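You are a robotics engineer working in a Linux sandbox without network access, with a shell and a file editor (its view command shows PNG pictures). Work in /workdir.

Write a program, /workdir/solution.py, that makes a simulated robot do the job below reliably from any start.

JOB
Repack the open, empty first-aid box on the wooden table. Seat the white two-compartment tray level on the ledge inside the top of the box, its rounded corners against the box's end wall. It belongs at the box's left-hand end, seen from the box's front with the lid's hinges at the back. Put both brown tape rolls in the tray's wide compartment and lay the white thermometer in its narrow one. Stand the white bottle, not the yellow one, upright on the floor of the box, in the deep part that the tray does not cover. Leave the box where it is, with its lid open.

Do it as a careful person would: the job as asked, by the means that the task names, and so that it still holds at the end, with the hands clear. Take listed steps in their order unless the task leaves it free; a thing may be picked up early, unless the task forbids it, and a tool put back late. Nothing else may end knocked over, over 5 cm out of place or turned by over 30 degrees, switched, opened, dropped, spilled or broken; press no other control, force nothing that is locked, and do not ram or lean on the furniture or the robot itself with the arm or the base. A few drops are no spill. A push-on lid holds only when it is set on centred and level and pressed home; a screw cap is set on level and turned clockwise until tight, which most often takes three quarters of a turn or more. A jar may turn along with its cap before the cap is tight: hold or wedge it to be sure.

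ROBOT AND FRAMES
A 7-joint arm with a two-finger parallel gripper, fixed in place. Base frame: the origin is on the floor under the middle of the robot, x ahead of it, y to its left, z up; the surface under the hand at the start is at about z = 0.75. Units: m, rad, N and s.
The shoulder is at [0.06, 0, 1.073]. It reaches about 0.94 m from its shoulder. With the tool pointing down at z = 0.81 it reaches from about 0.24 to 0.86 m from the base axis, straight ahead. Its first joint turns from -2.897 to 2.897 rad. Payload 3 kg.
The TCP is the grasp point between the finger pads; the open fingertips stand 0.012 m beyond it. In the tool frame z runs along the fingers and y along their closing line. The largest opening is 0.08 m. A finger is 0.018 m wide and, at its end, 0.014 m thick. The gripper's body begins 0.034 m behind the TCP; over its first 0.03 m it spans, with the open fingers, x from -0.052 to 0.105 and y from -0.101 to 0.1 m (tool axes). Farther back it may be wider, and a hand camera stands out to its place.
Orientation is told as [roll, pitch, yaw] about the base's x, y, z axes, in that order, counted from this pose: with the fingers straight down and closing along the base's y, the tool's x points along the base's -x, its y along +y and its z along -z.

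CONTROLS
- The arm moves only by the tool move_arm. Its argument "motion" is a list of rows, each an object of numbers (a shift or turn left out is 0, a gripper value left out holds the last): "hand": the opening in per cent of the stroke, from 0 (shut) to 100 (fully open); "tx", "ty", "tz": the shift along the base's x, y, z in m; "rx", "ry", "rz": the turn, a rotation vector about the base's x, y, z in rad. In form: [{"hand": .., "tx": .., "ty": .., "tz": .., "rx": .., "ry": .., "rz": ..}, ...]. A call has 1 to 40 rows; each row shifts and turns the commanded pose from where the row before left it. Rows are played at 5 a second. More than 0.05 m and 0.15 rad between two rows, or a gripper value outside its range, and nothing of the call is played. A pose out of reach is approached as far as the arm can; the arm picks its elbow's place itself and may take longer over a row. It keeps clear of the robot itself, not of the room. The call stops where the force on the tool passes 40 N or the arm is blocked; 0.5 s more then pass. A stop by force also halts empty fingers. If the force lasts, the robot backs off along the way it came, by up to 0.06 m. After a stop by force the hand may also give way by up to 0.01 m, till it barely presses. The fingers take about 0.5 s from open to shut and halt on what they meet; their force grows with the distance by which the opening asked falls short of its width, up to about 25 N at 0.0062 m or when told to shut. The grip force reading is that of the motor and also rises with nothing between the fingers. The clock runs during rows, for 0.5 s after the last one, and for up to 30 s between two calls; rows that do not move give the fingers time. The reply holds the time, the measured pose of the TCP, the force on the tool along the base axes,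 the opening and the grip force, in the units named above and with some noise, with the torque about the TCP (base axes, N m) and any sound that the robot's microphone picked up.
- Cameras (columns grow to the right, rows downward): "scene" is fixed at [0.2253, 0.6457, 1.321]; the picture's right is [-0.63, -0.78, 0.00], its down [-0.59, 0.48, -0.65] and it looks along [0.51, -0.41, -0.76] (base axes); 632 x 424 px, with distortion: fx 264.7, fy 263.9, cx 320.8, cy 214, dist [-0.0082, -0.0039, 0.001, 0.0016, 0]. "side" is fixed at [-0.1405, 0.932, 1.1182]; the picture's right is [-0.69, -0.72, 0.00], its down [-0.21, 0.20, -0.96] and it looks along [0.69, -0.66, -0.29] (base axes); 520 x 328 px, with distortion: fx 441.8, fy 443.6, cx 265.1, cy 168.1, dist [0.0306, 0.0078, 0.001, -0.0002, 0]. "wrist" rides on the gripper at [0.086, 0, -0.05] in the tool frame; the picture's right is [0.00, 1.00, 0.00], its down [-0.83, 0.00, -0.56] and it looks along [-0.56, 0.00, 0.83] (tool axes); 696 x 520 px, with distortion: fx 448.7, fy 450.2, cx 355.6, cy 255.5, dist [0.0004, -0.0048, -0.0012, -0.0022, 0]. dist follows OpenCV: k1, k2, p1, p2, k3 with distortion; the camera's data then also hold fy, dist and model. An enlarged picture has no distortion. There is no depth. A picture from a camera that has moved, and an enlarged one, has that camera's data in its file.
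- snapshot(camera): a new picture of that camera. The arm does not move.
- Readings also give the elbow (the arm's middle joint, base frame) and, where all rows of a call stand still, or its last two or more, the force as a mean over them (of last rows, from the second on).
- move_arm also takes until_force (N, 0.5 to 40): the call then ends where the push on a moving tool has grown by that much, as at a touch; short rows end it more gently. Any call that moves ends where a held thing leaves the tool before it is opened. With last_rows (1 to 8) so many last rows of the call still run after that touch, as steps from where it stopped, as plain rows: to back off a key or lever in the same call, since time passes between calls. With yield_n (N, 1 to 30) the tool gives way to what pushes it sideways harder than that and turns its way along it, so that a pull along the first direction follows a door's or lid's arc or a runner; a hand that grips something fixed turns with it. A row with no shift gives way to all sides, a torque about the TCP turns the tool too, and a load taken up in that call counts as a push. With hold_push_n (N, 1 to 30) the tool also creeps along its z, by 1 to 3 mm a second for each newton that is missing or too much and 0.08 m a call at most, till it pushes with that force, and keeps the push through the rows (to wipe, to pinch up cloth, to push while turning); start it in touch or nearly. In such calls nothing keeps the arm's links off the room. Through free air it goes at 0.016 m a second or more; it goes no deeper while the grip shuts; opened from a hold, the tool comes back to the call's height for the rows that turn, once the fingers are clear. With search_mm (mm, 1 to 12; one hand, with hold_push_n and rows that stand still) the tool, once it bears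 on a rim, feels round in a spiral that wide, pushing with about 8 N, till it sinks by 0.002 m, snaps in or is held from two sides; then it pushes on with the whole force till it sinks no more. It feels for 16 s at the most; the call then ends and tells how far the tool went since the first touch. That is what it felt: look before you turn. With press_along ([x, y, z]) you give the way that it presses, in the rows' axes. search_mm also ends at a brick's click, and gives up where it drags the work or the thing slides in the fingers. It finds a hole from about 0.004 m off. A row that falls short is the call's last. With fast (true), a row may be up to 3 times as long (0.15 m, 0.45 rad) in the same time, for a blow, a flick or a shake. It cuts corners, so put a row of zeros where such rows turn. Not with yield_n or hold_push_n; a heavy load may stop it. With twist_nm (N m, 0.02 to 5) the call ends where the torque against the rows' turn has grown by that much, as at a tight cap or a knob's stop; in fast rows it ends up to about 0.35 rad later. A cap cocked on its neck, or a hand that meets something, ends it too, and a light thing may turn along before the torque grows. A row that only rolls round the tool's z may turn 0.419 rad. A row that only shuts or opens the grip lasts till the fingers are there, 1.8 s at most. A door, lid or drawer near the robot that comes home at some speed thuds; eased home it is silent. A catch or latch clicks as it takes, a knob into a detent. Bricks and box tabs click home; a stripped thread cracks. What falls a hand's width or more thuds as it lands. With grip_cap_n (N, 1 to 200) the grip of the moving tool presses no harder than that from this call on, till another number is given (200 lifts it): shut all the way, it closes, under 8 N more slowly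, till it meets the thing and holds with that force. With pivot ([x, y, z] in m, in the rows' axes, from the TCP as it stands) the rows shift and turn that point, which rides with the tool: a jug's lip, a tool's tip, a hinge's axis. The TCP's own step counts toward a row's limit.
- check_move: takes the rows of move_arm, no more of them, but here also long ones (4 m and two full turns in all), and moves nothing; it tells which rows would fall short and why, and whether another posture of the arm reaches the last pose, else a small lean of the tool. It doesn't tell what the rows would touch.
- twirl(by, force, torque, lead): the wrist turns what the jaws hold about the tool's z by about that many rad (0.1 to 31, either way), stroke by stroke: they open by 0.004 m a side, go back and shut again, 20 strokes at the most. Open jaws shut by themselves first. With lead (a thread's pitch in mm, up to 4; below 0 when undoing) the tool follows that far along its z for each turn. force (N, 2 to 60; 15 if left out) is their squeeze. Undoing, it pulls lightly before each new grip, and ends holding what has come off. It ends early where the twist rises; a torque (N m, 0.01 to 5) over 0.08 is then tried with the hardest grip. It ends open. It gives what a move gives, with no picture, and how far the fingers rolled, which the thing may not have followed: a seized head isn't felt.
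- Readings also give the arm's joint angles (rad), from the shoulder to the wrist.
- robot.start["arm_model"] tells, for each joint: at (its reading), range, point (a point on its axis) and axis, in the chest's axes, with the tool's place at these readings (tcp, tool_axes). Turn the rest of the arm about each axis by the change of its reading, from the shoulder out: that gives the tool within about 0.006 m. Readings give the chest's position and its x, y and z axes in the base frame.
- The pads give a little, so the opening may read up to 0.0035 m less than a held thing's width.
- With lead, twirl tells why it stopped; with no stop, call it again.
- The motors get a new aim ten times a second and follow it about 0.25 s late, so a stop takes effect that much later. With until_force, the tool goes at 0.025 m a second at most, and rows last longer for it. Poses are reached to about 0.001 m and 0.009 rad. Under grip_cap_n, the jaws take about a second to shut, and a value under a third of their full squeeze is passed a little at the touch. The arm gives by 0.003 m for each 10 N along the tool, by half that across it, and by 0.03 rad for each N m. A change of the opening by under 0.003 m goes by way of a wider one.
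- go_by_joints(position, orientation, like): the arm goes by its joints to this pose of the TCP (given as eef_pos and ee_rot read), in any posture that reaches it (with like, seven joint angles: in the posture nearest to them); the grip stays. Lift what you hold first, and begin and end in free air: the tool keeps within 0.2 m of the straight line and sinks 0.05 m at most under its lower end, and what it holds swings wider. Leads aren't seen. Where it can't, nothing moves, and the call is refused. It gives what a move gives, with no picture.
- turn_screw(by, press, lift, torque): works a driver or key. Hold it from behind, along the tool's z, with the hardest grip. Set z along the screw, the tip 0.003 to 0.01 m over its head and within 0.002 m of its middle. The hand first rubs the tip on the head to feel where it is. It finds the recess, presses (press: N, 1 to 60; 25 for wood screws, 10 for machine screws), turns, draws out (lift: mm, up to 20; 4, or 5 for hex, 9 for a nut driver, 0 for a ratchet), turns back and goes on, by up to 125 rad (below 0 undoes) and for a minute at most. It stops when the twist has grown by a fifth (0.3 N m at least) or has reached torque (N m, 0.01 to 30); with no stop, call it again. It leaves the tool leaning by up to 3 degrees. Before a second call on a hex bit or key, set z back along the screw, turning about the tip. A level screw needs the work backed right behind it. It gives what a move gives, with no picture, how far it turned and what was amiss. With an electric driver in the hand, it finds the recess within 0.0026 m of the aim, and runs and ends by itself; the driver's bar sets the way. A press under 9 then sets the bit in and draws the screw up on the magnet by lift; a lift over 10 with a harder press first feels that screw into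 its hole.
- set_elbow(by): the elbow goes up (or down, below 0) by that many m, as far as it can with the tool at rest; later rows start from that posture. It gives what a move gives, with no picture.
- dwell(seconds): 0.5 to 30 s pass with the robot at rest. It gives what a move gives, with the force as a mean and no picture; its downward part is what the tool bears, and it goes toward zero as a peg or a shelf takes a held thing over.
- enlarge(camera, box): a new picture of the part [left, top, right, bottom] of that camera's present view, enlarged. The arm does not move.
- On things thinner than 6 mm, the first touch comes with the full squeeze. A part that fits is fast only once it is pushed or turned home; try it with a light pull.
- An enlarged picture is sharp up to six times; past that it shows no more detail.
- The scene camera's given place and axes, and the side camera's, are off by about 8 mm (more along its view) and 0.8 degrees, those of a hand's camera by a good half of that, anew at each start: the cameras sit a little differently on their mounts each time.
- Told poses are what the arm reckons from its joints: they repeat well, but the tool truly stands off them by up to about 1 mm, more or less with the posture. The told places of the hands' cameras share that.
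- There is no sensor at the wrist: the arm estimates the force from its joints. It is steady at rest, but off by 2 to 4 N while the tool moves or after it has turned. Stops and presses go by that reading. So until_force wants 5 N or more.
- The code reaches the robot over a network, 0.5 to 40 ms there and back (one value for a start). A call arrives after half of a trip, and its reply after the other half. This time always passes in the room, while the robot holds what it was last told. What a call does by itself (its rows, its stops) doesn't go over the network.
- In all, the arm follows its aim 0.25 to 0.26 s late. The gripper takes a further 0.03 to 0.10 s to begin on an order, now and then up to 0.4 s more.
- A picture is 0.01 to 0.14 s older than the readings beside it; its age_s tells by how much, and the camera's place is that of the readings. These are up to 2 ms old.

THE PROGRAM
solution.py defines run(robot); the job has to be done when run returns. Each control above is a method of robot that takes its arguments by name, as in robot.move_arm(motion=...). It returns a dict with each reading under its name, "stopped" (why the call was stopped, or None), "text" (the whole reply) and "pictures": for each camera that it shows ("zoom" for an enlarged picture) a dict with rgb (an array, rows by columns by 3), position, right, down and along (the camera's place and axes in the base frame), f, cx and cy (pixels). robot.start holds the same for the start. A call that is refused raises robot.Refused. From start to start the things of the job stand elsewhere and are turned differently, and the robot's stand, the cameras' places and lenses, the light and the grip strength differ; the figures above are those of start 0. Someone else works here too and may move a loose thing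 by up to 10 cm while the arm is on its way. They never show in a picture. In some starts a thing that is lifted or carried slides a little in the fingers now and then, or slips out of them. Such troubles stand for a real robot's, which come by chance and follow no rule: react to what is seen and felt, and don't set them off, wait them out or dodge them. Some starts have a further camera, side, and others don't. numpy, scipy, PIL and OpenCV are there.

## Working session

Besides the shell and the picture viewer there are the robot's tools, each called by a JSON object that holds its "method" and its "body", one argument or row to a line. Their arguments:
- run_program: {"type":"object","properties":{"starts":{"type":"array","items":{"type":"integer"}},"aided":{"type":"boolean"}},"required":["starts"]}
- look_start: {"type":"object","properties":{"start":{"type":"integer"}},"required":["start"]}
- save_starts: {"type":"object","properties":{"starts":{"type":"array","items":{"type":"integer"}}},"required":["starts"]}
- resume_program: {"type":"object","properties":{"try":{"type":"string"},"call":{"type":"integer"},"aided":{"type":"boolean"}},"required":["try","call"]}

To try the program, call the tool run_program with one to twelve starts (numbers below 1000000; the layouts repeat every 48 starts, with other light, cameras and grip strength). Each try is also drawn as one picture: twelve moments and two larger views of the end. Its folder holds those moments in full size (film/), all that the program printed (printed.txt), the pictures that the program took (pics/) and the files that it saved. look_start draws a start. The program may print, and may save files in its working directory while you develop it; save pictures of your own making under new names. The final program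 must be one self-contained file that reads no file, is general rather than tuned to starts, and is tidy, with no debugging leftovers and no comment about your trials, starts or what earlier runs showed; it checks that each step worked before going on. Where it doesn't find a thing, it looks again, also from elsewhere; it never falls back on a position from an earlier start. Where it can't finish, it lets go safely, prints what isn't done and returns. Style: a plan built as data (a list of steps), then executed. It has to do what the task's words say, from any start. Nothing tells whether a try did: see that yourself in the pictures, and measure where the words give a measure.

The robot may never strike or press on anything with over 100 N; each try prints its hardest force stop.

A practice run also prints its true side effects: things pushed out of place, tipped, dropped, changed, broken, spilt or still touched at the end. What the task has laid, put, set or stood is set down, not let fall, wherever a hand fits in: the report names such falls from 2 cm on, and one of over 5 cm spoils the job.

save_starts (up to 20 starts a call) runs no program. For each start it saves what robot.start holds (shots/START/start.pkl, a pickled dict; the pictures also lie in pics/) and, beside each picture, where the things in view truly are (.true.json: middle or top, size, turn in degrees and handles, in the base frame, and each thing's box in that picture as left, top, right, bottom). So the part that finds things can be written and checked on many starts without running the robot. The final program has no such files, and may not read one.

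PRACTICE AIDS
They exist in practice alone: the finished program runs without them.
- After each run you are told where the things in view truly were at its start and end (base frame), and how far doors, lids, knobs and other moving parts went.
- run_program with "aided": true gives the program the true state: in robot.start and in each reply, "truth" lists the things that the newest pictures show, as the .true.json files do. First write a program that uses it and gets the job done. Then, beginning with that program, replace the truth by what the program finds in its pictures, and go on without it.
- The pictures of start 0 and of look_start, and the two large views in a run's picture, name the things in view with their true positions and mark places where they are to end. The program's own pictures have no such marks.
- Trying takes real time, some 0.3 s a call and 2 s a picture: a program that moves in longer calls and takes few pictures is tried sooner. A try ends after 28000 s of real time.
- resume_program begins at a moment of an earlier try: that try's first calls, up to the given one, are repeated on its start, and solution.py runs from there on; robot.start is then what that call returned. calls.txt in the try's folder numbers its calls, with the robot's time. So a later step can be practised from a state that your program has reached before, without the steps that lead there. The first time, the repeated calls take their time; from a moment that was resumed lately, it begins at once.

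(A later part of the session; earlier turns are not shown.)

```bash
cd /workdir; ls -la . src dev runs; cat src/10_shapes.py
```

```text
.:
total 40
drwxr-xr-x  9 agent agent 4096 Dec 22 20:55 .
drwxr-xr-x 22 root  root  4096 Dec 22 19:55 ..
drwxr-xr-x  3 agent agent 4096 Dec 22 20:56 dev
drwxr-xr-x  2 agent agent 4096 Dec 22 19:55 pics
drwxr-xr-x  6 agent agent 4096 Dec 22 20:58 runs
drwxr-xr-x 38 agent agent 4096 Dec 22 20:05 shots
-rw-r--r--  1 agent agent 1474 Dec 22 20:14 solution.py
drwxr-xr-x  2 agent agent 4096 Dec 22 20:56 src
drwxr-xr-x  3 agent agent 4096 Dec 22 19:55 start0
drwxr-xr-x  2 agent agent 4096 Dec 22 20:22 view

dev:
total 64
drwxr-xr-x 3 agent agent 4096 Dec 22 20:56 .
drwxr-xr-x 9 agent agent 4096 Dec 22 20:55 ..
drwxr-xr-x 2 agent agent 4096 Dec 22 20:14 __pycache__
-rw-r--r-- 1 agent agent 2359 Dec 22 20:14 base.py
-rwxr-xr-x 1 agent agent  198 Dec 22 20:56 build.sh
-rw-r--r-- 1 agent agent 2245 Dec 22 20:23 cal0.py
-rw-r--r-- 1 agent agent  176 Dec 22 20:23 he.npy
-rw-r--r-- 1 agent agent  947 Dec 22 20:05 mont.py
-rw-r--r-- 1 agent agent  924 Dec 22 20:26 rect.py
-rw-r--r-- 1 agent agent 5249 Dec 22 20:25 shape.py
-rw-r--r-- 1 agent agent 1414 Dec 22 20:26 shape2.py
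-rw-r--r-- 1 agent agent  699 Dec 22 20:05 summ.py
-rw-r--r-- 1 agent agent  666 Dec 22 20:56 t.py
-rw-r--r-- 1 agent agent  432 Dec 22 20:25 x.npy
-rw-r--r-- 1 agent agent  440 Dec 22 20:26 x2.npy

runs:
total 24
drwxr-xr-x 6 agent agent 4096 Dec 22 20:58 .
drwxr-xr-x 9 agent agent 4096 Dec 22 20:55 ..
drwxr-xr-x 4 agent agent 4096 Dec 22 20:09 003_start0
drwxr-xr-x 4 agent agent 4096 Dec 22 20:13 004_start0
drwxr-xr-x 4 agent agent 4096 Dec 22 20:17 005_start0
drwxr-xr-x 4 agent agent 4096 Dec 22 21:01 006_start0

src:
total 32
drwxr-xr-x 2 agent agent 4096 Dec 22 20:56 .
drwxr-xr-x 9 agent agent 4096 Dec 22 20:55 ..
-rw-r--r-- 1 agent agent 7452 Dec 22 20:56 10_shapes.py
-rw-r--r-- 1 agent agent 5972 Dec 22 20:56 30_arm.py
-rw-r--r-- 1 agent agent 8046 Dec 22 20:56 40_planner.py
"""Repack the first-aid box: seat the tray, fill it, and stand the white bottle beside it.

Things are found with the wrist camera by their colours and outlines, and the camera's seat on
the hand is calibrated on the way. Grips, goals and paths are chosen from candidates by reach and
clearance. Poses are 4 x 4 matrices in the base frame; a thing's frame lies in the middle of its foot.
"""
from dataclasses import dataclass, field
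from itertools import product

import cv2
import numpy as np
from scipy.ndimage import map_coordinates
from scipy.optimize import least_squares
from scipy.spatial.transform import Rotation

rad = np.radians
TABLE_Z = 0.75
TOOL_DOWN = np.diag([-1.0, 1.0, -1.0])


class Setback(Exception):
    """An attempt did not work out; the step may look again and start over."""


# ---------------------------------------------------------------------------------------------
# Poses
# ---------------------------------------------------------------------------------------------

def pose(x=0.0, y=0.0, z=0.0, yaw=0.0, pitch=0.0, roll=0.0):
    result = np.eye(4)
    result[:3, :3] = Rotation.from_euler("xyz", [roll, pitch, yaw]).as_matrix()
    result[:3, 3] = x, y, z
    return result


def hand_pose(point, yaw, lean=0.0):
    """The tool at a point, facing along yaw, its fingertips leaning that way by lean."""
    result = pose(*point, yaw, -lean)
    result[:3, :3] = result[:3, :3] @ TOOL_DOWN
    return result


def twist(vector):
    """A shift and a rotation vector as a pose."""
    result = np.eye(4)
    result[:3, :3] = Rotation.from_rotvec(vector[3:]).as_matrix()
    result[:3, 3] = vector[:3]
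    return result


def inverse(poses):
    return np.linalg.inv(poses)


def carry(poses, points):
    """Points, given in the frame of one pose or of many, in the outer frame."""
    return points @ np.swapaxes(poses[..., :3, :3], -1, -2) + poses[..., None, :3, 3]


def shifted(poses, x=0.0, y=0.0, z=0.0):
    result = poses.copy()
    result[..., :3, 3] += np.stack(np.broadcast_arrays(x, y, z), -1)
    return result


def heading(frame):
    return np.arctan2(frame[1, 0], frame[0, 0])


def tilt(frame):
    return np.arccos(np.clip(frame[2, 2], -1, 1))


def apart(first, second):
    return np.linalg.norm(first[:3, 3] - second[:3, 3])


def turn_between(first, second):
    return Rotation.from_matrix(second[:3, :3] @ first[:3, :3].T).as_rotvec()


def wrapped(angle, middle=0.0):
    return (angle - middle + np.pi) % (2 * np.pi) - np.pi + middle


def unit(vectors):
    return vectors / np.maximum(np.linalg.norm(vectors, axis=-1, keepdims=True), 1e-12)


# ---------------------------------------------------------------------------------------------
# Shapes, each a list of convex point sets
# ---------------------------------------------------------------------------------------------

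def rounded(half_x, half_y, z, radius, right_radius=None):
    """A level rectangle with rounded corners; those at +x may have a radius of their own."""
    right = radius if right_radius is None else right_radius
    corners = []
    for k, (sx, sy, r) in enumerate([(1, 1, right), (-1, 1, radius), (-1, -1, radius), (1, -1, right)]):
        angle = rad(90 * k + np.linspace(0, 90, 7))
        corners.append(np.c_[sx * (half_x - r) + r * np.cos(angle),
                             sy * (half_y - r) + r * np.sin(angle), np.full(7, z)])
    return np.vstack(corners)


def lathe(*profile):
    """Circles about z, from pairs of radius and height."""
    angle = np.linspace(0, 2 * np.pi, 24, endpoint=False)
    return np.vstack([np.c_[r * np.cos(angle), r * np.sin(angle), np.full(24, z)] for r, z in profile])


def block(xs, ys, zs):
    return np.array(list(product(xs, ys, zs)), float)


# The box's x runs to its right and its y to its hinges. The tray's x runs from its rounded end to
# its straight one, so a seated tray has the box's axes. The thermometer's x runs to its tip.
BOX_RIM, BOX_LEDGE, BOX_FLOOR = 0.100, 0.064, 0.003
BOX_OUTER, BOX_OPENING, BOX_WELL = (0.128, 0.088, 0.040), (0.121, 0.081, 0.034), (0.109, 0.067, 0.025)
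HINGE_Y, LID_SLOPE = 0.094, rad(17.0)
TRAY_HALF, TRAY_RIM, TRAY_FLOOR, TRAY_WALL = (0.063, 0.078), 0.033, 0.002, 0.002
TRAY_CORNERS, DIVIDER_X, SEAT_X = (0.032, 0.004), 0.019, -0.056
WIDE_X, NARROW_X = -0.0215, 0.0405
ROLL_RADIUS, ROLL_HEIGHT = 0.0175, 0.025
THERMOMETER_HALF, THERMOMETER_HEIGHT = 0.0098, 0.011
BOTTLE_RADIUS, BOTTLE_HEIGHT, CAP_RADIUS = 0.021, 0.116, 0.013

SHAPES = {
    "box": [np.vstack([rounded(0.128, 0.088, z, 0.041) for z in (0.092, BOX_RIM)]),
            np.vstack([rounded(0.1203, 0.0805, BOX_LEDGE, 0.031), rounded(0.1225, 0.0825, 0.092, 0.033)]),
            np.vstack([rounded(0.1135, 0.0675, 0.0, 0.029), rounded(0.1145, 0.0765, BOX_LEDGE, 0.025)]),
            block((-0.030, 0.030), (-0.093, -0.086), (0.090, 0.095))],
    "tray": [np.vstack([rounded(0.0622, 0.0772, 0.0, 0.0312, 0.003),
                        rounded(*TRAY_HALF, TRAY_RIM, *TRAY_CORNERS)])],
    "roll": [lathe((ROLL_RADIUS, 0.0), (ROLL_RADIUS, ROLL_HEIGHT - 0.001), (0.016, ROLL_HEIGHT))],
    "thermometer": [np.vstack([block((-0.062, 0.002), (-0.0098, 0.0098), (0.0015, 0.0095)),
                               block((-0.064, 0.002), (-0.008, 0.008), (0.0, THERMOMETER_HEIGHT)),
                               block((0.026,), (-0.0042, 0.0042), (0.002, 0.009))]),
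                    np.vstack([block((0.026,), (-0.003, 0.003), (0.0025, 0.0085)),
                               block((0.052,), (-0.002, 0.002), (0.0035, 0.0075)),
                               block((0.064,), (-0.0014, 0.0014), (0.004, 0.007))])],
    "bottle": [lathe((0.019, 0.0), (BOTTLE_RADIUS, 0.003), (BOTTLE_RADIUS, 0.068), (0.019, 0.079),
                     (0.0155, 0.088), (0.011, 0.097)),
               lathe((CAP_RADIUS, 0.098), (CAP_RADIUS, BOTTLE_HEIGHT))],
    "yellow bottle": [lathe((0.024, 0.0), (0.024, 0.1))],
}


@dataclass(eq=False)
class Thing:
    kind: str
    pose: np.ndarray

    @property
    def parts(self):
        return [carry(self.pose, part) for part in SHAPES[self.kind]]

    @property
    def points(self):
        return np.vstack(self.parts)

    @property
    def middle(self):
        local = np.vstack(SHAPES[self.kind])
        return carry(self.pose, (local.min(0) + local.max(0))[None] / 2)[0]


def hand_points(opening):
    """Points on the hand's lower side in the tool frame, and the room that each of them needs."""
    across = np.linspace(-0.009, 0.009, 5)
    outer = [(0.0, 0.012), (0.0035, 0.012), (0.007, 0.012), (0.0105, 0.012), (0.014, 0.012), (0.0, 0.002),
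             (0.014, 0.002), (0.0, -0.008), (0.0145, -0.008), (0.018, -0.012), (0.0215, -0.016),
             (0.026, -0.022), (0.026, -0.030)]
    fingers = [(x, side * (opening / 2 + y), z) for x in across for side in (-1, 1) for y, z in outer]
    wings = np.linspace(-0.101, 0.101, 21)
    body = np.vstack([
        block((-0.019, 0.0, 0.019), wings, (-0.034,)),
        block((-0.024, 0.024), wings[::2], (-0.07, -0.11)),
        block((-0.052, -0.04), (-0.016, 0.0, 0.016), (-0.040, -0.075)),
        [(x, y, z) for x, z in ((0.075, -0.064), (0.086, -0.054), (0.097, -0.046), (0.111, -0.066))
         for y in (-0.015, 0.0, 0.015)],
        [(0.04, 0.0, -0.084), (0.06, 0.0, -0.075)],
        lathe((0.046, -0.105), (0.055, -0.17), (0.06, -0.24))[::2]])
    return np.vstack([fingers, body]), np.r_[np.full(len(fingers), 0.002), np.full(len(body), 0.006)]
```

```bash
cd /workdir; cat src/30_arm.py src/40_planner.py; cat dev/build.sh
```

```text
# ---------------------------------------------------------------------------------------------
# The arm
# ---------------------------------------------------------------------------------------------

STROKE = 0.08
ROW_SHIFT, ROW_TURN, ROWS_PER_CALL = 0.04, 0.13, 40
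STRAIGHT_ELBOW, FOREARM_KINK = 0.467, 0.212
TOUCH_N = 7.0


class Arm:
    """Moves the tool by poses, and knows which poses are in easy reach with the elbow up."""

    def __init__(self, robot):
        self.robot = robot
        self.reading = robot.start
        model = robot.start["arm_model"]
        joints = np.array(model["point"])
        tool_z = np.array(model["tool_axes"])[2]
        self.shoulder = joints[1] + robot.start["chest position"]
        self.upper = np.linalg.norm(joints[3] - joints[1])
        self.fore = np.linalg.norm(joints[4] - joints[3])
        self.tool_length = (model["tcp"] - joints[4]) @ tool_z
        self.tool_offset = np.linalg.norm(np.cross(model["tcp"] - joints[4], tool_z))
        self.roll_range = model["range"][6]
        self.aim = self.pose
        self.opening = STROKE

    @property
    def pose(self):
        result = pose(*self.reading["eef_pos"], *self.reading["ee_rot"][::-1])
        result[:3, :3] = result[:3, :3] @ TOOL_DOWN
        return result

    @property
    def width(self):
        return self.reading["grip_width"]

    def bearing(self, point):
        return np.arctan2(point[..., 1] - self.shoulder[1], point[..., 0] - self.shoulder[0])

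    def radius(self, point):
        return np.linalg.norm(point[..., :2] - self.shoulder[:2], axis=-1)

    def point_at(self, bearing, radius, z):
        return np.r_[self.shoulder[:2] + radius * np.array([np.cos(bearing), np.sin(bearing)]), z]

    def slack(self, poses):
        """How far, in rad, the joints stay from an awkward posture; negative is out of reach."""
        along = poses[..., :3, 2]
        flange = poses[..., :3, 3] - self.tool_length * along - self.shoulder
        forearm = unit(flange * [1, 1, 0])
        for _ in range(8):
            offset = unit(forearm - along * np.sum(forearm * along, -1, keepdims=True))
            wrist = flange - self.tool_offset * offset
            span, out = np.linalg.norm(wrist, axis=-1), np.linalg.norm(wrist[..., :2], axis=-1)
            cosine = (span ** 2 - self.upper ** 2 - self.fore ** 2) / (2 * self.upper * self.fore)
            bend = np.arccos(np.clip(cosine, -1, 1))
            pitch = (np.arctan2(wrist[..., 2], out) - FOREARM_KINK
                     - np.arctan2(self.upper * np.sin(bend), self.fore + self.upper * np.cos(bend)))
            forearm = unit(wrist * [1, 1, 0]) * np.cos(pitch)[..., None] + np.sin(pitch)[..., None] * [0, 0, 1]
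        elbow = STRAIGHT_ELBOW + bend - 10 * np.maximum(cosine - 1, 0)
        wrist_bend = np.arccos(np.clip(np.sum(forearm * along, -1), -1, 1))
        outward = np.sum(unit(np.cross(offset, along)) * unit(np.cross([0, 0, 1], wrist)), -1)
        roll = wrapped(np.arctan2(np.sum(offset * poses[..., :3, 1], -1), -np.sum(offset * poses[..., :3, 0], -1)),
                       np.mean(self.roll_range))
        return np.min([elbow - 0.72, 2.92 - elbow, wrist_bend - 0.25, outward - 0.2, 5 * (out - 0.14),
                       roll - self.roll_range[0] - 0.15, self.roll_range[1] - 0.15 - roll], axis=0)

    def play(self, rows, **options):
        """Play rows; True if all of them were played in full."""
        for first in range(0, len(rows), ROWS_PER_CALL):
            self.reading = self.robot.move_arm(motion=rows[first:first + ROWS_PER_CALL], **options)
            if self.reading["stopped"] or "out of reach" in self.reading["text"]:
                self.aim = self.pose
                return False
        return True

    def follow(self, path, row_shift=ROW_SHIFT, opening=None, **options):
        """Go through the poses of a path; True if the tool got to its end."""
        rows = []
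        for target in path:
            step = np.r_[target[:3, 3] - self.aim[:3, 3], turn_between(self.aim, target)]
            count = int(np.ceil(max(np.linalg.norm(step[:3]) / row_shift, np.linalg.norm(step[3:]) / ROW_TURN, 1e-6)))
            rows += [dict(zip(("tx", "ty", "tz", "rx", "ry", "rz"), (step / count).tolist())) for _ in range(count)]
            self.aim = target
        if opening is not None:
            self.opening = opening
            rows[0]["hand"] = 100 * opening / STROKE
        return self.play(rows, **options) and apart(self.pose, path[-1]) < 0.008

    def go(self, *path, **options):
        if not self.follow(path, **options):
            raise Setback(f"the arm was held up ({self.reading['stopped'] or 'out of reach'})")

    def settle(self, target, tolerance=0.0007):
        """Go to a pose, and take out what the arm falls short by."""
        self.go(target, row_shift=0.02)
        for _ in range(3):
            if apart(self.pose, target) < tolerance and np.linalg.norm(turn_between(self.pose, target)) < 0.005:
                break
            self.aim = self.pose
            self.go(target)

    def feel_down(self, target, force=TOUCH_N):
        """Go gently to a pose; returns how far above it a touch ended the move."""
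        self.follow([target], row_shift=0.005, until_force=force)
        return self.pose[2, 3] - target[2, 3]

    def grip(self, opening, rows=1):
        self.opening = opening
        self.play([{"hand": 100 * opening / STROKE}] * rows)

    def rest(self, seconds=0.5):
        self.reading = self.robot.dwell(seconds=seconds)

    def raise_elbow(self):
        """Bring the elbow back over the line from shoulder to wrist where it has drifted aside."""
        elbow = np.array(self.reading["elbow"]) - self.shoulder
        wrist = self.pose[:3, 3] - self.tool_length * self.pose[:3, 2] - self.shoulder
        if abs(elbow @ unit(np.cross([0, 0, 1], wrist))) > 0.07:
            self.reading = self.robot.set_elbow(by=0.3)
            self.aim = self.pose


# ---------------------------------------------------------------------------------------------
# Room: what is in the hand's way, as distances to things that reach down to the table
# ---------------------------------------------------------------------------------------------

CLUTTER_HEIGHT = 0.03
NORMALS = np.array([(np.cos(a) * np.cos(e), np.sin(a) * np.cos(e), np.sin(e))
                    for e, count in ((0, 24), (rad(25), 12), (rad(90), 1))
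                    for a in np.linspace(0, 2 * np.pi, count, endpoint=False)], np.float32)


def outside_rounded(points, half_x, half_y, radius):
    """Signed level distance to a rounded rectangle."""
    dx, dy = abs(points[:, 0]) - half_x + radius, abs(points[:, 1]) - half_y + radius
    return np.hypot(np.maximum(dx, 0), np.maximum(dy, 0)) + np.minimum(np.maximum(dx, dy), 0) - radius


def box_distance(points):
    z = points[:, 2]
    lug = outside_rounded(points - [0, -0.088, 0], 0.031, 0.006, 0.001)
    outer = np.minimum(outside_rounded(points, *BOX_OUTER), lug)
    wall = np.max([outer, -outside_rounded(points, *BOX_OPENING), z - BOX_RIM], 0)
    ledge = np.max([outer, -outside_rounded(points, *BOX_WELL), z - BOX_LEDGE], 0)
    lid = (HINGE_Y - points[:, 1]) * np.cos(LID_SLOPE) + np.clip(z - BOX_RIM, 0, 0.17) * np.sin(LID_SLOPE)
    return np.min([wall, ledge, np.maximum(outer, z - BOX_FLOOR), lid], 0)


def tray_distance(points):
    outer = outside_rounded(points, *TRAY_HALF, np.where(points[:, 0] < 0, *TRAY_CORNERS))
    wall = np.minimum(-outer - TRAY_WALL, abs(points[:, 0] - DIVIDER_X) - TRAY_WALL / 2)
    return np.maximum(outer, np.minimum(np.maximum(wall, points[:, 2] - TRAY_RIM), points[:, 2] - TRAY_FLOOR))


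def thing_distance(thing, points):
    if thing.kind == "box":
        return box_distance(carry(inverse(thing.pose), points))
    if thing.kind == "tray" and tilt(thing.pose) < rad(30):
        return tray_distance(carry(inverse(thing.pose), points))
    result = np.full(len(points), 0.15)
    near = (np.linalg.norm(points[:, :2] - thing.middle[:2], axis=1) < 0.22)
    heights = points[near].astype(np.float32) @ NORMALS.T
    for part in thing.parts:
        result[near] = np.minimum(result[near], (heights - (part @ NORMALS.T).max(0)).max(1))
    return result


class Room:
    def __init__(self, things, clutter=None):
        self.things, self.clutter = things, clutter

    def distance(self, points):
        result = points[:, 2] - TABLE_Z
        for thing in self.things:
            result = np.minimum(result, thing_distance(thing, points))
        if self.clutter is not None:
            result = np.minimum(result, np.maximum(self.clutter(points), points[:, 2] - TABLE_Z - CLUTTER_HEIGHT))
        return result

    def spare(self, poses, points, needs=0.0):
        """The least room to spare of the points, in each of the poses."""
        result = [(self.distance(carry(chunk, points).reshape(-1, 3)).reshape(len(chunk), -1) - needs).min(1)
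                  for chunk in np.array_split(poses, len(poses) // 200 + 1) if len(chunk)]
        return np.concatenate(result) if result else np.zeros(0)


# ---------------------------------------------------------------------------------------------
# Paths
# ---------------------------------------------------------------------------------------------

TURNING_RADIUS = 0.6


def swing(arm, start, end):
    """Poses from start to end that go round the shoulder and roll the wrist the way it can go."""
    def polar(frame):
        point = frame[:3, 3]
        lean = Rotation.align_vectors([frame[:3, 2]], [[0, 0, -1]])[0]
        yaw = heading(lean.inv().as_matrix() @ frame[:3, :3] @ TOOL_DOWN)
        own_lean = Rotation.from_euler("z", -yaw).apply(lean.as_rotvec())
        return np.r_[arm.bearing(point), arm.radius(point), point[2],
                     wrapped(yaw - arm.bearing(point), -np.mean(arm.roll_range)), own_lean]

    def framed(state):
        result = pose(*arm.point_at(*state[:3]), state[0] + state[3]) @ twist(np.r_[0, 0, 0, state[4:]])
        result[:3, :3] = result[:3, :3] @ TOOL_DOWN
        return result

    first, last = polar(start), polar(end)
    last[0] = wrapped(last[0], first[0])
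    states = [first, last]
    if abs(last[0] - first[0]) > 0.15 or np.linalg.norm(last[3:] - first[3:]) > 0.3:
        states[1:1] = [np.r_[s[0], min(s[1], TURNING_RADIUS), s[2:]] for s in (first, last)]
    path = []
    for a, b in zip(states, states[1:]):
        d = b - a
        length = np.linalg.norm([d[0] * max(a[1], b[1]), d[1], d[2]])
        count = int(np.ceil(max(length / 0.035, np.hypot(d[0] + d[3], np.linalg.norm(d[4:])) / 0.12)))
        path += [a + d * k / count for k in range(count)]
    for state in path[1:]:
        for _ in range(12):
            if arm.slack(framed(state)) > -0.05:
                break
            state[1] += np.clip(0.5 - state[1], -0.015, 0.015)
    return np.array([start] + [framed(state) for state in path[1:]] + [end])


def route(arm, room, end, body, margin=0.02):
    """A path to a pose that rises as far as the points of body need to pass over everything."""
    path = swing(arm, arm.aim, end)
    lift = np.zeros(len(path))
    for _ in range(30):
        tight = room.spare(shifted(path, z=lift), body) < margin
        tight &= path[:, 2, 3] + lift < TABLE_Z + 0.32
        if not tight.any():
            break
        lift[tight] += 0.01
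    heights = path[:, 2, 3] + lift
    along = np.r_[0, np.cumsum(np.linalg.norm(np.diff(path[:, :2, 3], axis=0), axis=1))]
    needed = np.where(lift > 0, heights, 0)
    heights = np.maximum(heights, np.max(needed - 0.7 * np.maximum(abs(along - along[:, None]) - 0.04, 0), 1))
    path[:, 2, 3] = heights
    if room.spare(path[1:-1], body).min(initial=1) < 0:
        raise Setback("no clear way")
    first, last = heights[0] > arm.aim[2, 3] + 0.001, heights[-1] > end[2, 3] + 0.001
    return [path[0]] * 2 * int(first) + list(path[1:]) + [path[-1], end] * int(last)


# ---------------------------------------------------------------------------------------------
# Grips
# ---------------------------------------------------------------------------------------------

HOVER = 0.1


@dataclass
class Grips:
    """Poses of the tool in a thing's frame, with the thing's width there and the openings to use."""
    poses: np.ndarray
    costs: np.ndarray
    width: float
    opening: float
    release: float


def grips_from(options, *widths):
    return Grips(np.array([o[0] for o in options]), np.array([o[1] for o in options]), *widths)


def tray_grips(any_wall=False):
    """On the divider or the straight wall; the other walls do only where the tray stays outside the box."""
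    walls = [(DIVIDER_X, 0.0, 90, 0.0), (TRAY_HALF[0] - 0.001, 0.0, 90, 1.0)]
    if any_wall:
        walls += [(0.001 - TRAY_HALF[0], 0.0, 90, 1.0)] + [(-0.008, s * (TRAY_HALF[1] - 0.001), 0, 1.5) for s in (-1, 1)]
    options = []
    for (x, y, yaw, cost), offset, flip, lean in product(
            walls, np.arange(-0.05, 0.051, 0.01), (0, 180), (-16, -8, 0, 8, 16)):
        if abs(offset) <= (0.05 if x > 0 else 0.03 if yaw else 0.011):
            point = (x, offset, 0.024) if yaw else (x + offset, y, 0.024)
            options.append((hand_pose(point, rad(yaw + flip), rad(lean)), cost + 20 * abs(offset) + abs(lean) / 16))
    return grips_from(options, TRAY_WALL, 0.022, 0.010)


def upright_grips(height, leans, width, opening, release):
    return grips_from([(hand_pose((0, 0, height), rad(yaw), rad(lean)), abs(lean) / 16)
                       for yaw, lean in product(range(0, 360, 15), leans)], width, opening, release)


def thermometer_grips():
    options = []
    for x, flip, lean in product((-0.054, -0.04, -0.025, -0.01), (0, 180), (-24, -15, -8, 0, 8, 15, 24)):
        height = 0.0025 + 0.012 * np.cos(rad(lean)) + 0.009 * np.sin(rad(abs(lean)))
        options.append((hand_pose((x, 0, height), rad(flip), rad(lean)), 60 * (x + 0.054) + abs(lean) / 16))
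    return grips_from(options, 2 * THERMOMETER_HALF, 0.036, 0.027)


#!/bin/bash
# build.sh [extra files]: solution.py from src/*.py
cd /workdir; cat src/[0-9]*.py "$@" > solution.py; python3 -c "import ast;ast.parse(open('solution.py').read())" && wc -l solution.py
```

```bash
cd /workdir; cat dev/shape.py; cat dev/shape2.py; cat dev/mont.py; cat shots/0/pics/000_wrist.true.json | head -80
```

```text
import pickle,sys,cv2,numpy as np,time
sys.path.insert(0,'/workdir/dev')
from mont import mont
from scipy.spatial.transform import Rotation as Rot
from scipy.optimize import least_squares
from scipy.ndimage import map_coordinates
class V:
    def __init__(s,pic):
        s.pic=pic; s.rgb=pic['rgb']; l=np.log(cv2.GaussianBlur(s.rgb.astype(np.float32),(0,0),0.8)+4)
        s.y=(l[...,0]+l[...,1])/2-l[...,2]; s.r=l[...,0]-l[...,1]; s.l=l.mean(2)
        s.A=np.c_[pic['right'],pic['down'],pic['along']]; s.P=pic['position']
        s.f=np.array([pic['f'],pic.get('fy',pic['f'])]); s.c=np.array([pic['cx'],pic['cy']]); s.d=pic.get('dist',np.zeros(5))
    def cam(s,he): return s.A@Rot.from_rotvec(he[3:]).as_matrix(), s.P+s.A@he[:3]
    def proj(s,X,he):
        A,P=s.cam(he); q=(X-P)@A; x,y=q[:,0]/q[:,2],q[:,1]/q[:,2]; r=x*x+y*y; k1,k2,p1,p2,k3=s.d
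        k=1+k1*r+k2*r*r
        return np.c_[x*k+2*p1*x*y+p2*(r+2*x*x),y*k+p1*(r+2*y*y)+2*p2*x*y]*s.f+s.c
def rrect(x0,x1,y,r0,r1,z,n=8):
    P=[]
    for cx,cy,r,a in ((x1-r1,y-r1,r1,0),(x0+r0,y-r0,r0,90),(x0+r0,-y+r0,r0,180),(x1-r1,-y+r1,r1,270)):
        t=np.radians(a+np.linspace(0,90,n)); P.append(np.c_[cx+r*np.cos(t),cy+r*np.sin(t),np.full(n,z)])
    return np.vstack(P)
def place(X,p): 
    c,s=np.cos(p[2]),np.sin(p[2]); return X@np.array([[c,s,0],[-s,c,0],[0,0,1]])+[p[0],p[1],p[3]]
def outline(v,parts,he,step=5):
    out=[];U=[v.proj(P,he).astype(np.float32) for P in parts]
    H=[cv2.convexHull(u,returnPoints=False,clockwise=False)[:,0] for u in U]
    o=0
    for k,(u,h) in enumerate(zip(U,H)):
        c=u.mean(0)
        for a,b in zip(h,np.roll(h,-1)):
            e=u[b]-u[a];l=np.linalg.norm(e)
            if l<.5: continue
            n=np.array([e[1],-e[0]])/l
            if n@(u[a]-c)<0:n=-n
            m=max(1,int(l/step))
            for t in (np.arange(m)+.5)/m:
                p=u[a]+t*e
                if not(8<p[0]<v.y.shape[1]-8 and 8<p[1]<v.y.shape[0]-8): continue
                if any(cv2.pointPolygonTest(U[j][H[j]],(float(p[0]),float(p[1])),True)>-2 for j in range(len(U)) if j!=k): continue
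                out.append((o+a,o+b,t,*p,*n))
        o+=len(u)
    return np.array(out).reshape(-1,7)
def search(v,O,w,ch=None,th=.07):
    s=np.arange(-w-2,w+2.1,.5); p=O[:,None,3:5]+s[None,:,None]*O[:,None,5:7]
    pr=map_coordinates(v.y if ch is None else ch,[p[...,1],p[...,0]],order=1,mode='nearest')
    g=(pr[:,4:]-pr[:,:-4])/2; ss=s[2:-2]
    i=np.clip(g.argmax(1),1,g.shape[1]-2); k=np.arange(len(g))
    a,b,c=g[k,i-1],g[k,i],g[k,i+1]
    off=ss[i]+.5*np.clip((a-c)/(2*(a-2*b+c)-1e-9),-1,1)
    return O[:,3:5]+off[:,None]*O[:,5:7], b>th
def draw(v,curves,he,gamma=.6,scale=1,closed=True):
    im=np.ascontiguousarray((255*(v.rgb[:,:,::-1]/255.)**gamma).astype(np.uint8))
    if scale!=1: im=cv2.resize(im,None,fx=scale,fy=scale,interpolation=cv2.INTER_CUBIC)
    for k,C in enumerate(curves):
        u=(v.proj(C,he)+.5)*scale-.5
        cv2.polylines(im,[(u*16).round().astype(np.int32)],closed,[(0,0,255),(0,255,0),(255,0,0),(255,0,255),(0,200,255)][k%5],1,cv2.LINE_AA,4)
    return im
def tray(s):
    hx,hy,r0,r1,h,t=s
    return [np.vstack([rrect(-hx,hx,hy,r0,r1,h),rrect(-hx+t,hx-t,hy-t,r0-t,max(r1-t,.001),0)])]
def box(s):
    a,b,r,h,h2,a2,b2,r2,h3,a3,b3,r3,a4,b4,r4,lx,ly,lz=s
    return [np.vstack([rrect(-a,a,b,r,r,h),rrect(-a,a,b,r,r,h2)]),
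      np.vstack([rrect(-a2-.002,a2+.002,b2+.002,r2,r2,h2),rrect(-a2,a2,b2,r2,r2,h3)]),
      np.vstack([rrect(-a3,a3,b3,r3,r3,h3),rrect(-a4,a4,b4,r4,r4,0)]),
      np.array([[x,y,z] for x in(-lx,lx) for y in (-b+.002,-ly) for z in (lz,lz-.005)])]
if __name__=='__main__':
    L=pickle.load(open('runs/005_start0/log.pkl','rb'))
    views={t:[V(l['pic']) for l in L if l['tag']==t+'_z'] for t in ('tray','box')}
    x0=np.r_[np.load('dev/he.npy'),.509,.246,np.radians(-72),.75,.778,.239,np.radians(-89),.75,
      .063,.078,.032,.004,.033,.002, .128,.088,.036,.101,.095,.121,.081,.03,.062,.115,.075,.025,.108,.068,.02,.028,.096,.098]
    def model(x): return {'tray':[place(P,x[6:10]) for P in tray(x[14:20])],'box':[place(P,x[10:14]) for P in box(x[20:])]}
    sig=np.r_[[.01]*3,[.02]*3,.01,.01,.1,.00001,.01,.01,.1,.00001,[.004]*(len(x0)-14)]
    x=x0.copy()
    for w in (14,10,6,4,3,3):
        M=model(x); obs=[]
        for t in views:
            for v in views[t]:
                O=outline(v,M[t],x[:6]); q,ok=search(v,O,w); obs.append((t,v,O[ok],q[ok]))
        def res(x):
            M=model(x);R=[]
            for t,v,O,q in obs:
                X=np.vstack(M[t]); X=X[O[:,0].astype(int)]*(1-O[:,2:3])+X[O[:,1].astype(int)]*O[:,2:3]
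                R.append(((v.proj(X,x[:6])-q)*O[:,5:7]).sum(1))
            return np.r_[np.concatenate(R),(x-x0)/sig]
        r=least_squares(res,x,loss='cauchy',f_scale=max(1,w/4),x_scale=sig); x=r.x
        print(w,len(r.fun),np.median(abs(r.fun)).round(2),(x[:3]*1000).round(2),np.degrees(x[3:6]).round(2))
    np.set_printoptions(suppress=True,precision=4,linewidth=200)
    print(x[6:10],np.degrees(x[8]),x[10:14],np.degrees(x[12]));print(x[14:20]);print(x[20:])
    np.save('dev/x.npy',x);M=model(x)
    mont([draw(v,[P[:len(P)//2] for P in M[t]]+[P[len(P)//2:] for P in M[t]],x[:6]) for t in views for v in views[t]][3:],'view/a.png',3,.95)
from shape import *
L=pickle.load(open('runs/005_start0/log.pkl','rb'))
views={t:[V(l['pic']) for l in L if l['tag']==t+'_z'] for t in ('tray','box')}
x0=np.r_[np.load('dev/x.npy'),0]; x0[9]=x0[13]=.75; x0[14:16]=.063,.078; x0[20]=.128; x0[2]=-.01
fixed=[9,13,14,15,20]; free=[i for i in range(len(x0)) if i not in fixed]
def model(x): return {'tray':[place(P,x[6:10]) for P in tray(x[14:20])],'box':[place(P,x[10:14]) for P in box(x[20:-1])]}
sig=np.r_[[.01]*3,[.02]*3,.01,.01,.1,.00001,.01,.01,.1,.00001,[.004]*(len(x0)-15),2]
x=x0.copy()
for w in (10,6,4,3,3):
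    M=model(x); obs=[]
    for t in views:
        for v in views[t]:
            O=outline(v,M[t],x[:6]); q,ok=search(v,O,w); obs.append((t,v,O[ok],q[ok]))
    def res(xf):
        x=x0.copy(); x[free]=xf
        M=model(x);R=[]
        for t,v,O,q in obs:
            X=np.vstack(M[t]); X=X[O[:,0].astype(int)]*(1-O[:,2:3])+X[O[:,1].astype(int)]*O[:,2:3]
            R.append(((v.proj(X,x[:6])-q)*O[:,5:7]).sum(1)+x[-1])
        return np.r_[np.concatenate(R),(x-x0)/sig]
    r=least_squares(res,x[free],loss='cauchy',f_scale=max(1,w/4),x_scale=sig[free]); x[free]=r.x
    print(w,len(r.fun),np.median(abs(r.fun)).round(2),(x[:3]*1000).round(2),np.degrees(x[3:6]).round(2))
np.set_printoptions(suppress=True,precision=4,linewidth=200)
print(x[6:10],np.degrees(x[8]),x[10:14],np.degrees(x[12]));print(x[14:20]);print(x[20:])
np.save('dev/x2.npy',x)
import sys,cv2,numpy as np
def mont(files,out,cols=3,scale=1.0,gamma=1.0,labels=None):
    ims=[]
    for i,f in enumerate(files):
        im=cv2.imread(f) if isinstance(f,str) else f
        if gamma!=1: im=(255*(im/255.)**gamma).astype(np.uint8)
        if scale!=1: im=cv2.resize(im,None,fx=scale,fy=scale,interpolation=cv2.INTER_AREA if scale<1 else cv2.INTER_CUBIC)
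        im=im.copy()
        lab=labels[i] if labels else (f[-32:] if isinstance(f,str) else str(i))
        cv2.putText(im,lab,(4,14),0,0.45,(0,255,255),1)
        ims.append(im)
    h=max(i.shape[0] for i in ims);w=max(i.shape[1] for i in ims)
    rows=(len(ims)+cols-1)//cols
    M=np.zeros((rows*h,cols*w,3),np.uint8)
    for k,im in enumerate(ims):
        M[(k//cols)*h:(k//cols)*h+im.shape[0],(k%cols)*w:(k%cols)*w+im.shape[1]]=im
    cv2.imwrite(out,M)
if __name__=='__main__':
    mont(sys.argv[5:],sys.argv[1],int(sys.argv[2]),float(sys.argv[3]),float(sys.argv[4]))
{"time_s": 0.0, "things": [{"name": "lift-out tray", "centre": [0.509, 0.246, 0.766], "size": [0.126, 0.156, 0.033], "yaw": -72.0, "tilt": 0, "foot_top_z": [0.75, 0.783], "box": [231, 112, 425, 308]}, {"name": "first-aid box ledge", "top": [0.777, 0.294, 0.814], "size": [0.13, 0.16], "yaw": -89.0}, {"name": "plaster tape roll", "centre": [0.512, 0.38, 0.762], "size": [0.036, 0.036, 0.025], "yaw": -105.0, "tilt": 0, "foot_top_z": [0.75, 0.775], "box": [469, 192, 516, 240]}, {"name": "wide tray well", "top": [0.503, 0.265, 0.753], "size": [0.07, 0.136], "yaw": -72.0}, {"name": "plaster tape roll", "centre": [0.36, 0.618, 0.762], "size": [0.036, 0.036, 0.025], "yaw": -140.0, "tilt": 0, "foot_top_z": [0.75, 0.775]}, {"name": "digital thermometer", "centre": [0.465, 0.655, 0.755], "size": [0.129, 0.02, 0.011], "yaw": 10.0, "tilt": 0, "foot_top_z": [0.75, 0.761]}, {"name": "narrow tray well", "top": [0.522, 0.208, 0.753], "size": [0.038, 0.144], "yaw": -72.0}, {"name": "alcohol bottle", "centre": [0.29, 0.299, 0.806], "size": [0.043, 0.042, 0.113], "yaw": -104.0, "tilt": 0, "foot_top_z": [0.75, 0.863]}, {"name": "bottle cap", "centre": [0.29, 0.299, 0.857], "size": [0.026, 0.026, 0.018], "yaw": -104.0, "tilt": 0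, "foot_top_z": [0.848, 0.866]}, {"name": "long wrapped bandage", "centre": [0.517, 0.084, 0.762], "corners": [[0.557, 0.13, 0.765], [0.535, 0.143, 0.76], [0.476, 0.038, 0.76], [0.498, 0.026, 0.76]], "top_z": 0.775, "box": [79, 175, 231, 260]}, {"name": "torn paper sleeve", "centre": [0.641, 0.064, 0.754], "corners": [[0.674, 0.042, 0.765], [0.654, 0.098, 0.76], [0.612, 0.088, 0.754], [0.63, 0.032, 0.759]], "top_z": 0.766, "own_corners": [[0.612, 0.088, 0.754], [0.63, 0.032, 0.759], [0.674, 0.042, 0.765], [0.654, 0.098, 0.76]], "lies_open": 1.0, "box": [136, 296, 204, 347]}, {"name": "long gauze roll", "centre": [0.669, 0.44, 0.763], "corners": [[0.731, 0.459, 0.767], [0.714, 0.481, 0.764], [0.611, 0.422, 0.764], [0.622, 0.397, 0.758]], "top_z": 0.776, "box": [487, 296, 550, 385]}, {"name": "torn foil wrapper", "centre": [0.612, 0.031, 0.753], "corners": [[0.684, 0.022, 0.759], [0.592, 0.101, 0.75], [0.531, 0.041, 0.762], [0.636, -0.049, 0.77]], "top_z": 0.77, "own_corners": [[0.592, 0.101, 0.75], [0.531, 0.041, 0.762], [0.636, -0.049, 0.77], [0.684, 0.022, 0.759]], "lies_open": 1.0, "box": [55, 234, 199, 351]}, {"name": "short gauze roll", "centre": [0.702, 0.392, 0.764], "corners": [[0.736, 0.399, 0.761], [0.676, 0.412, 0.764], [0.669, 0.386, 0.766], [0.728, 0.37, 0.761]], "top_z": 0.777, "box": [450, 336, 497, 392]}]}
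```

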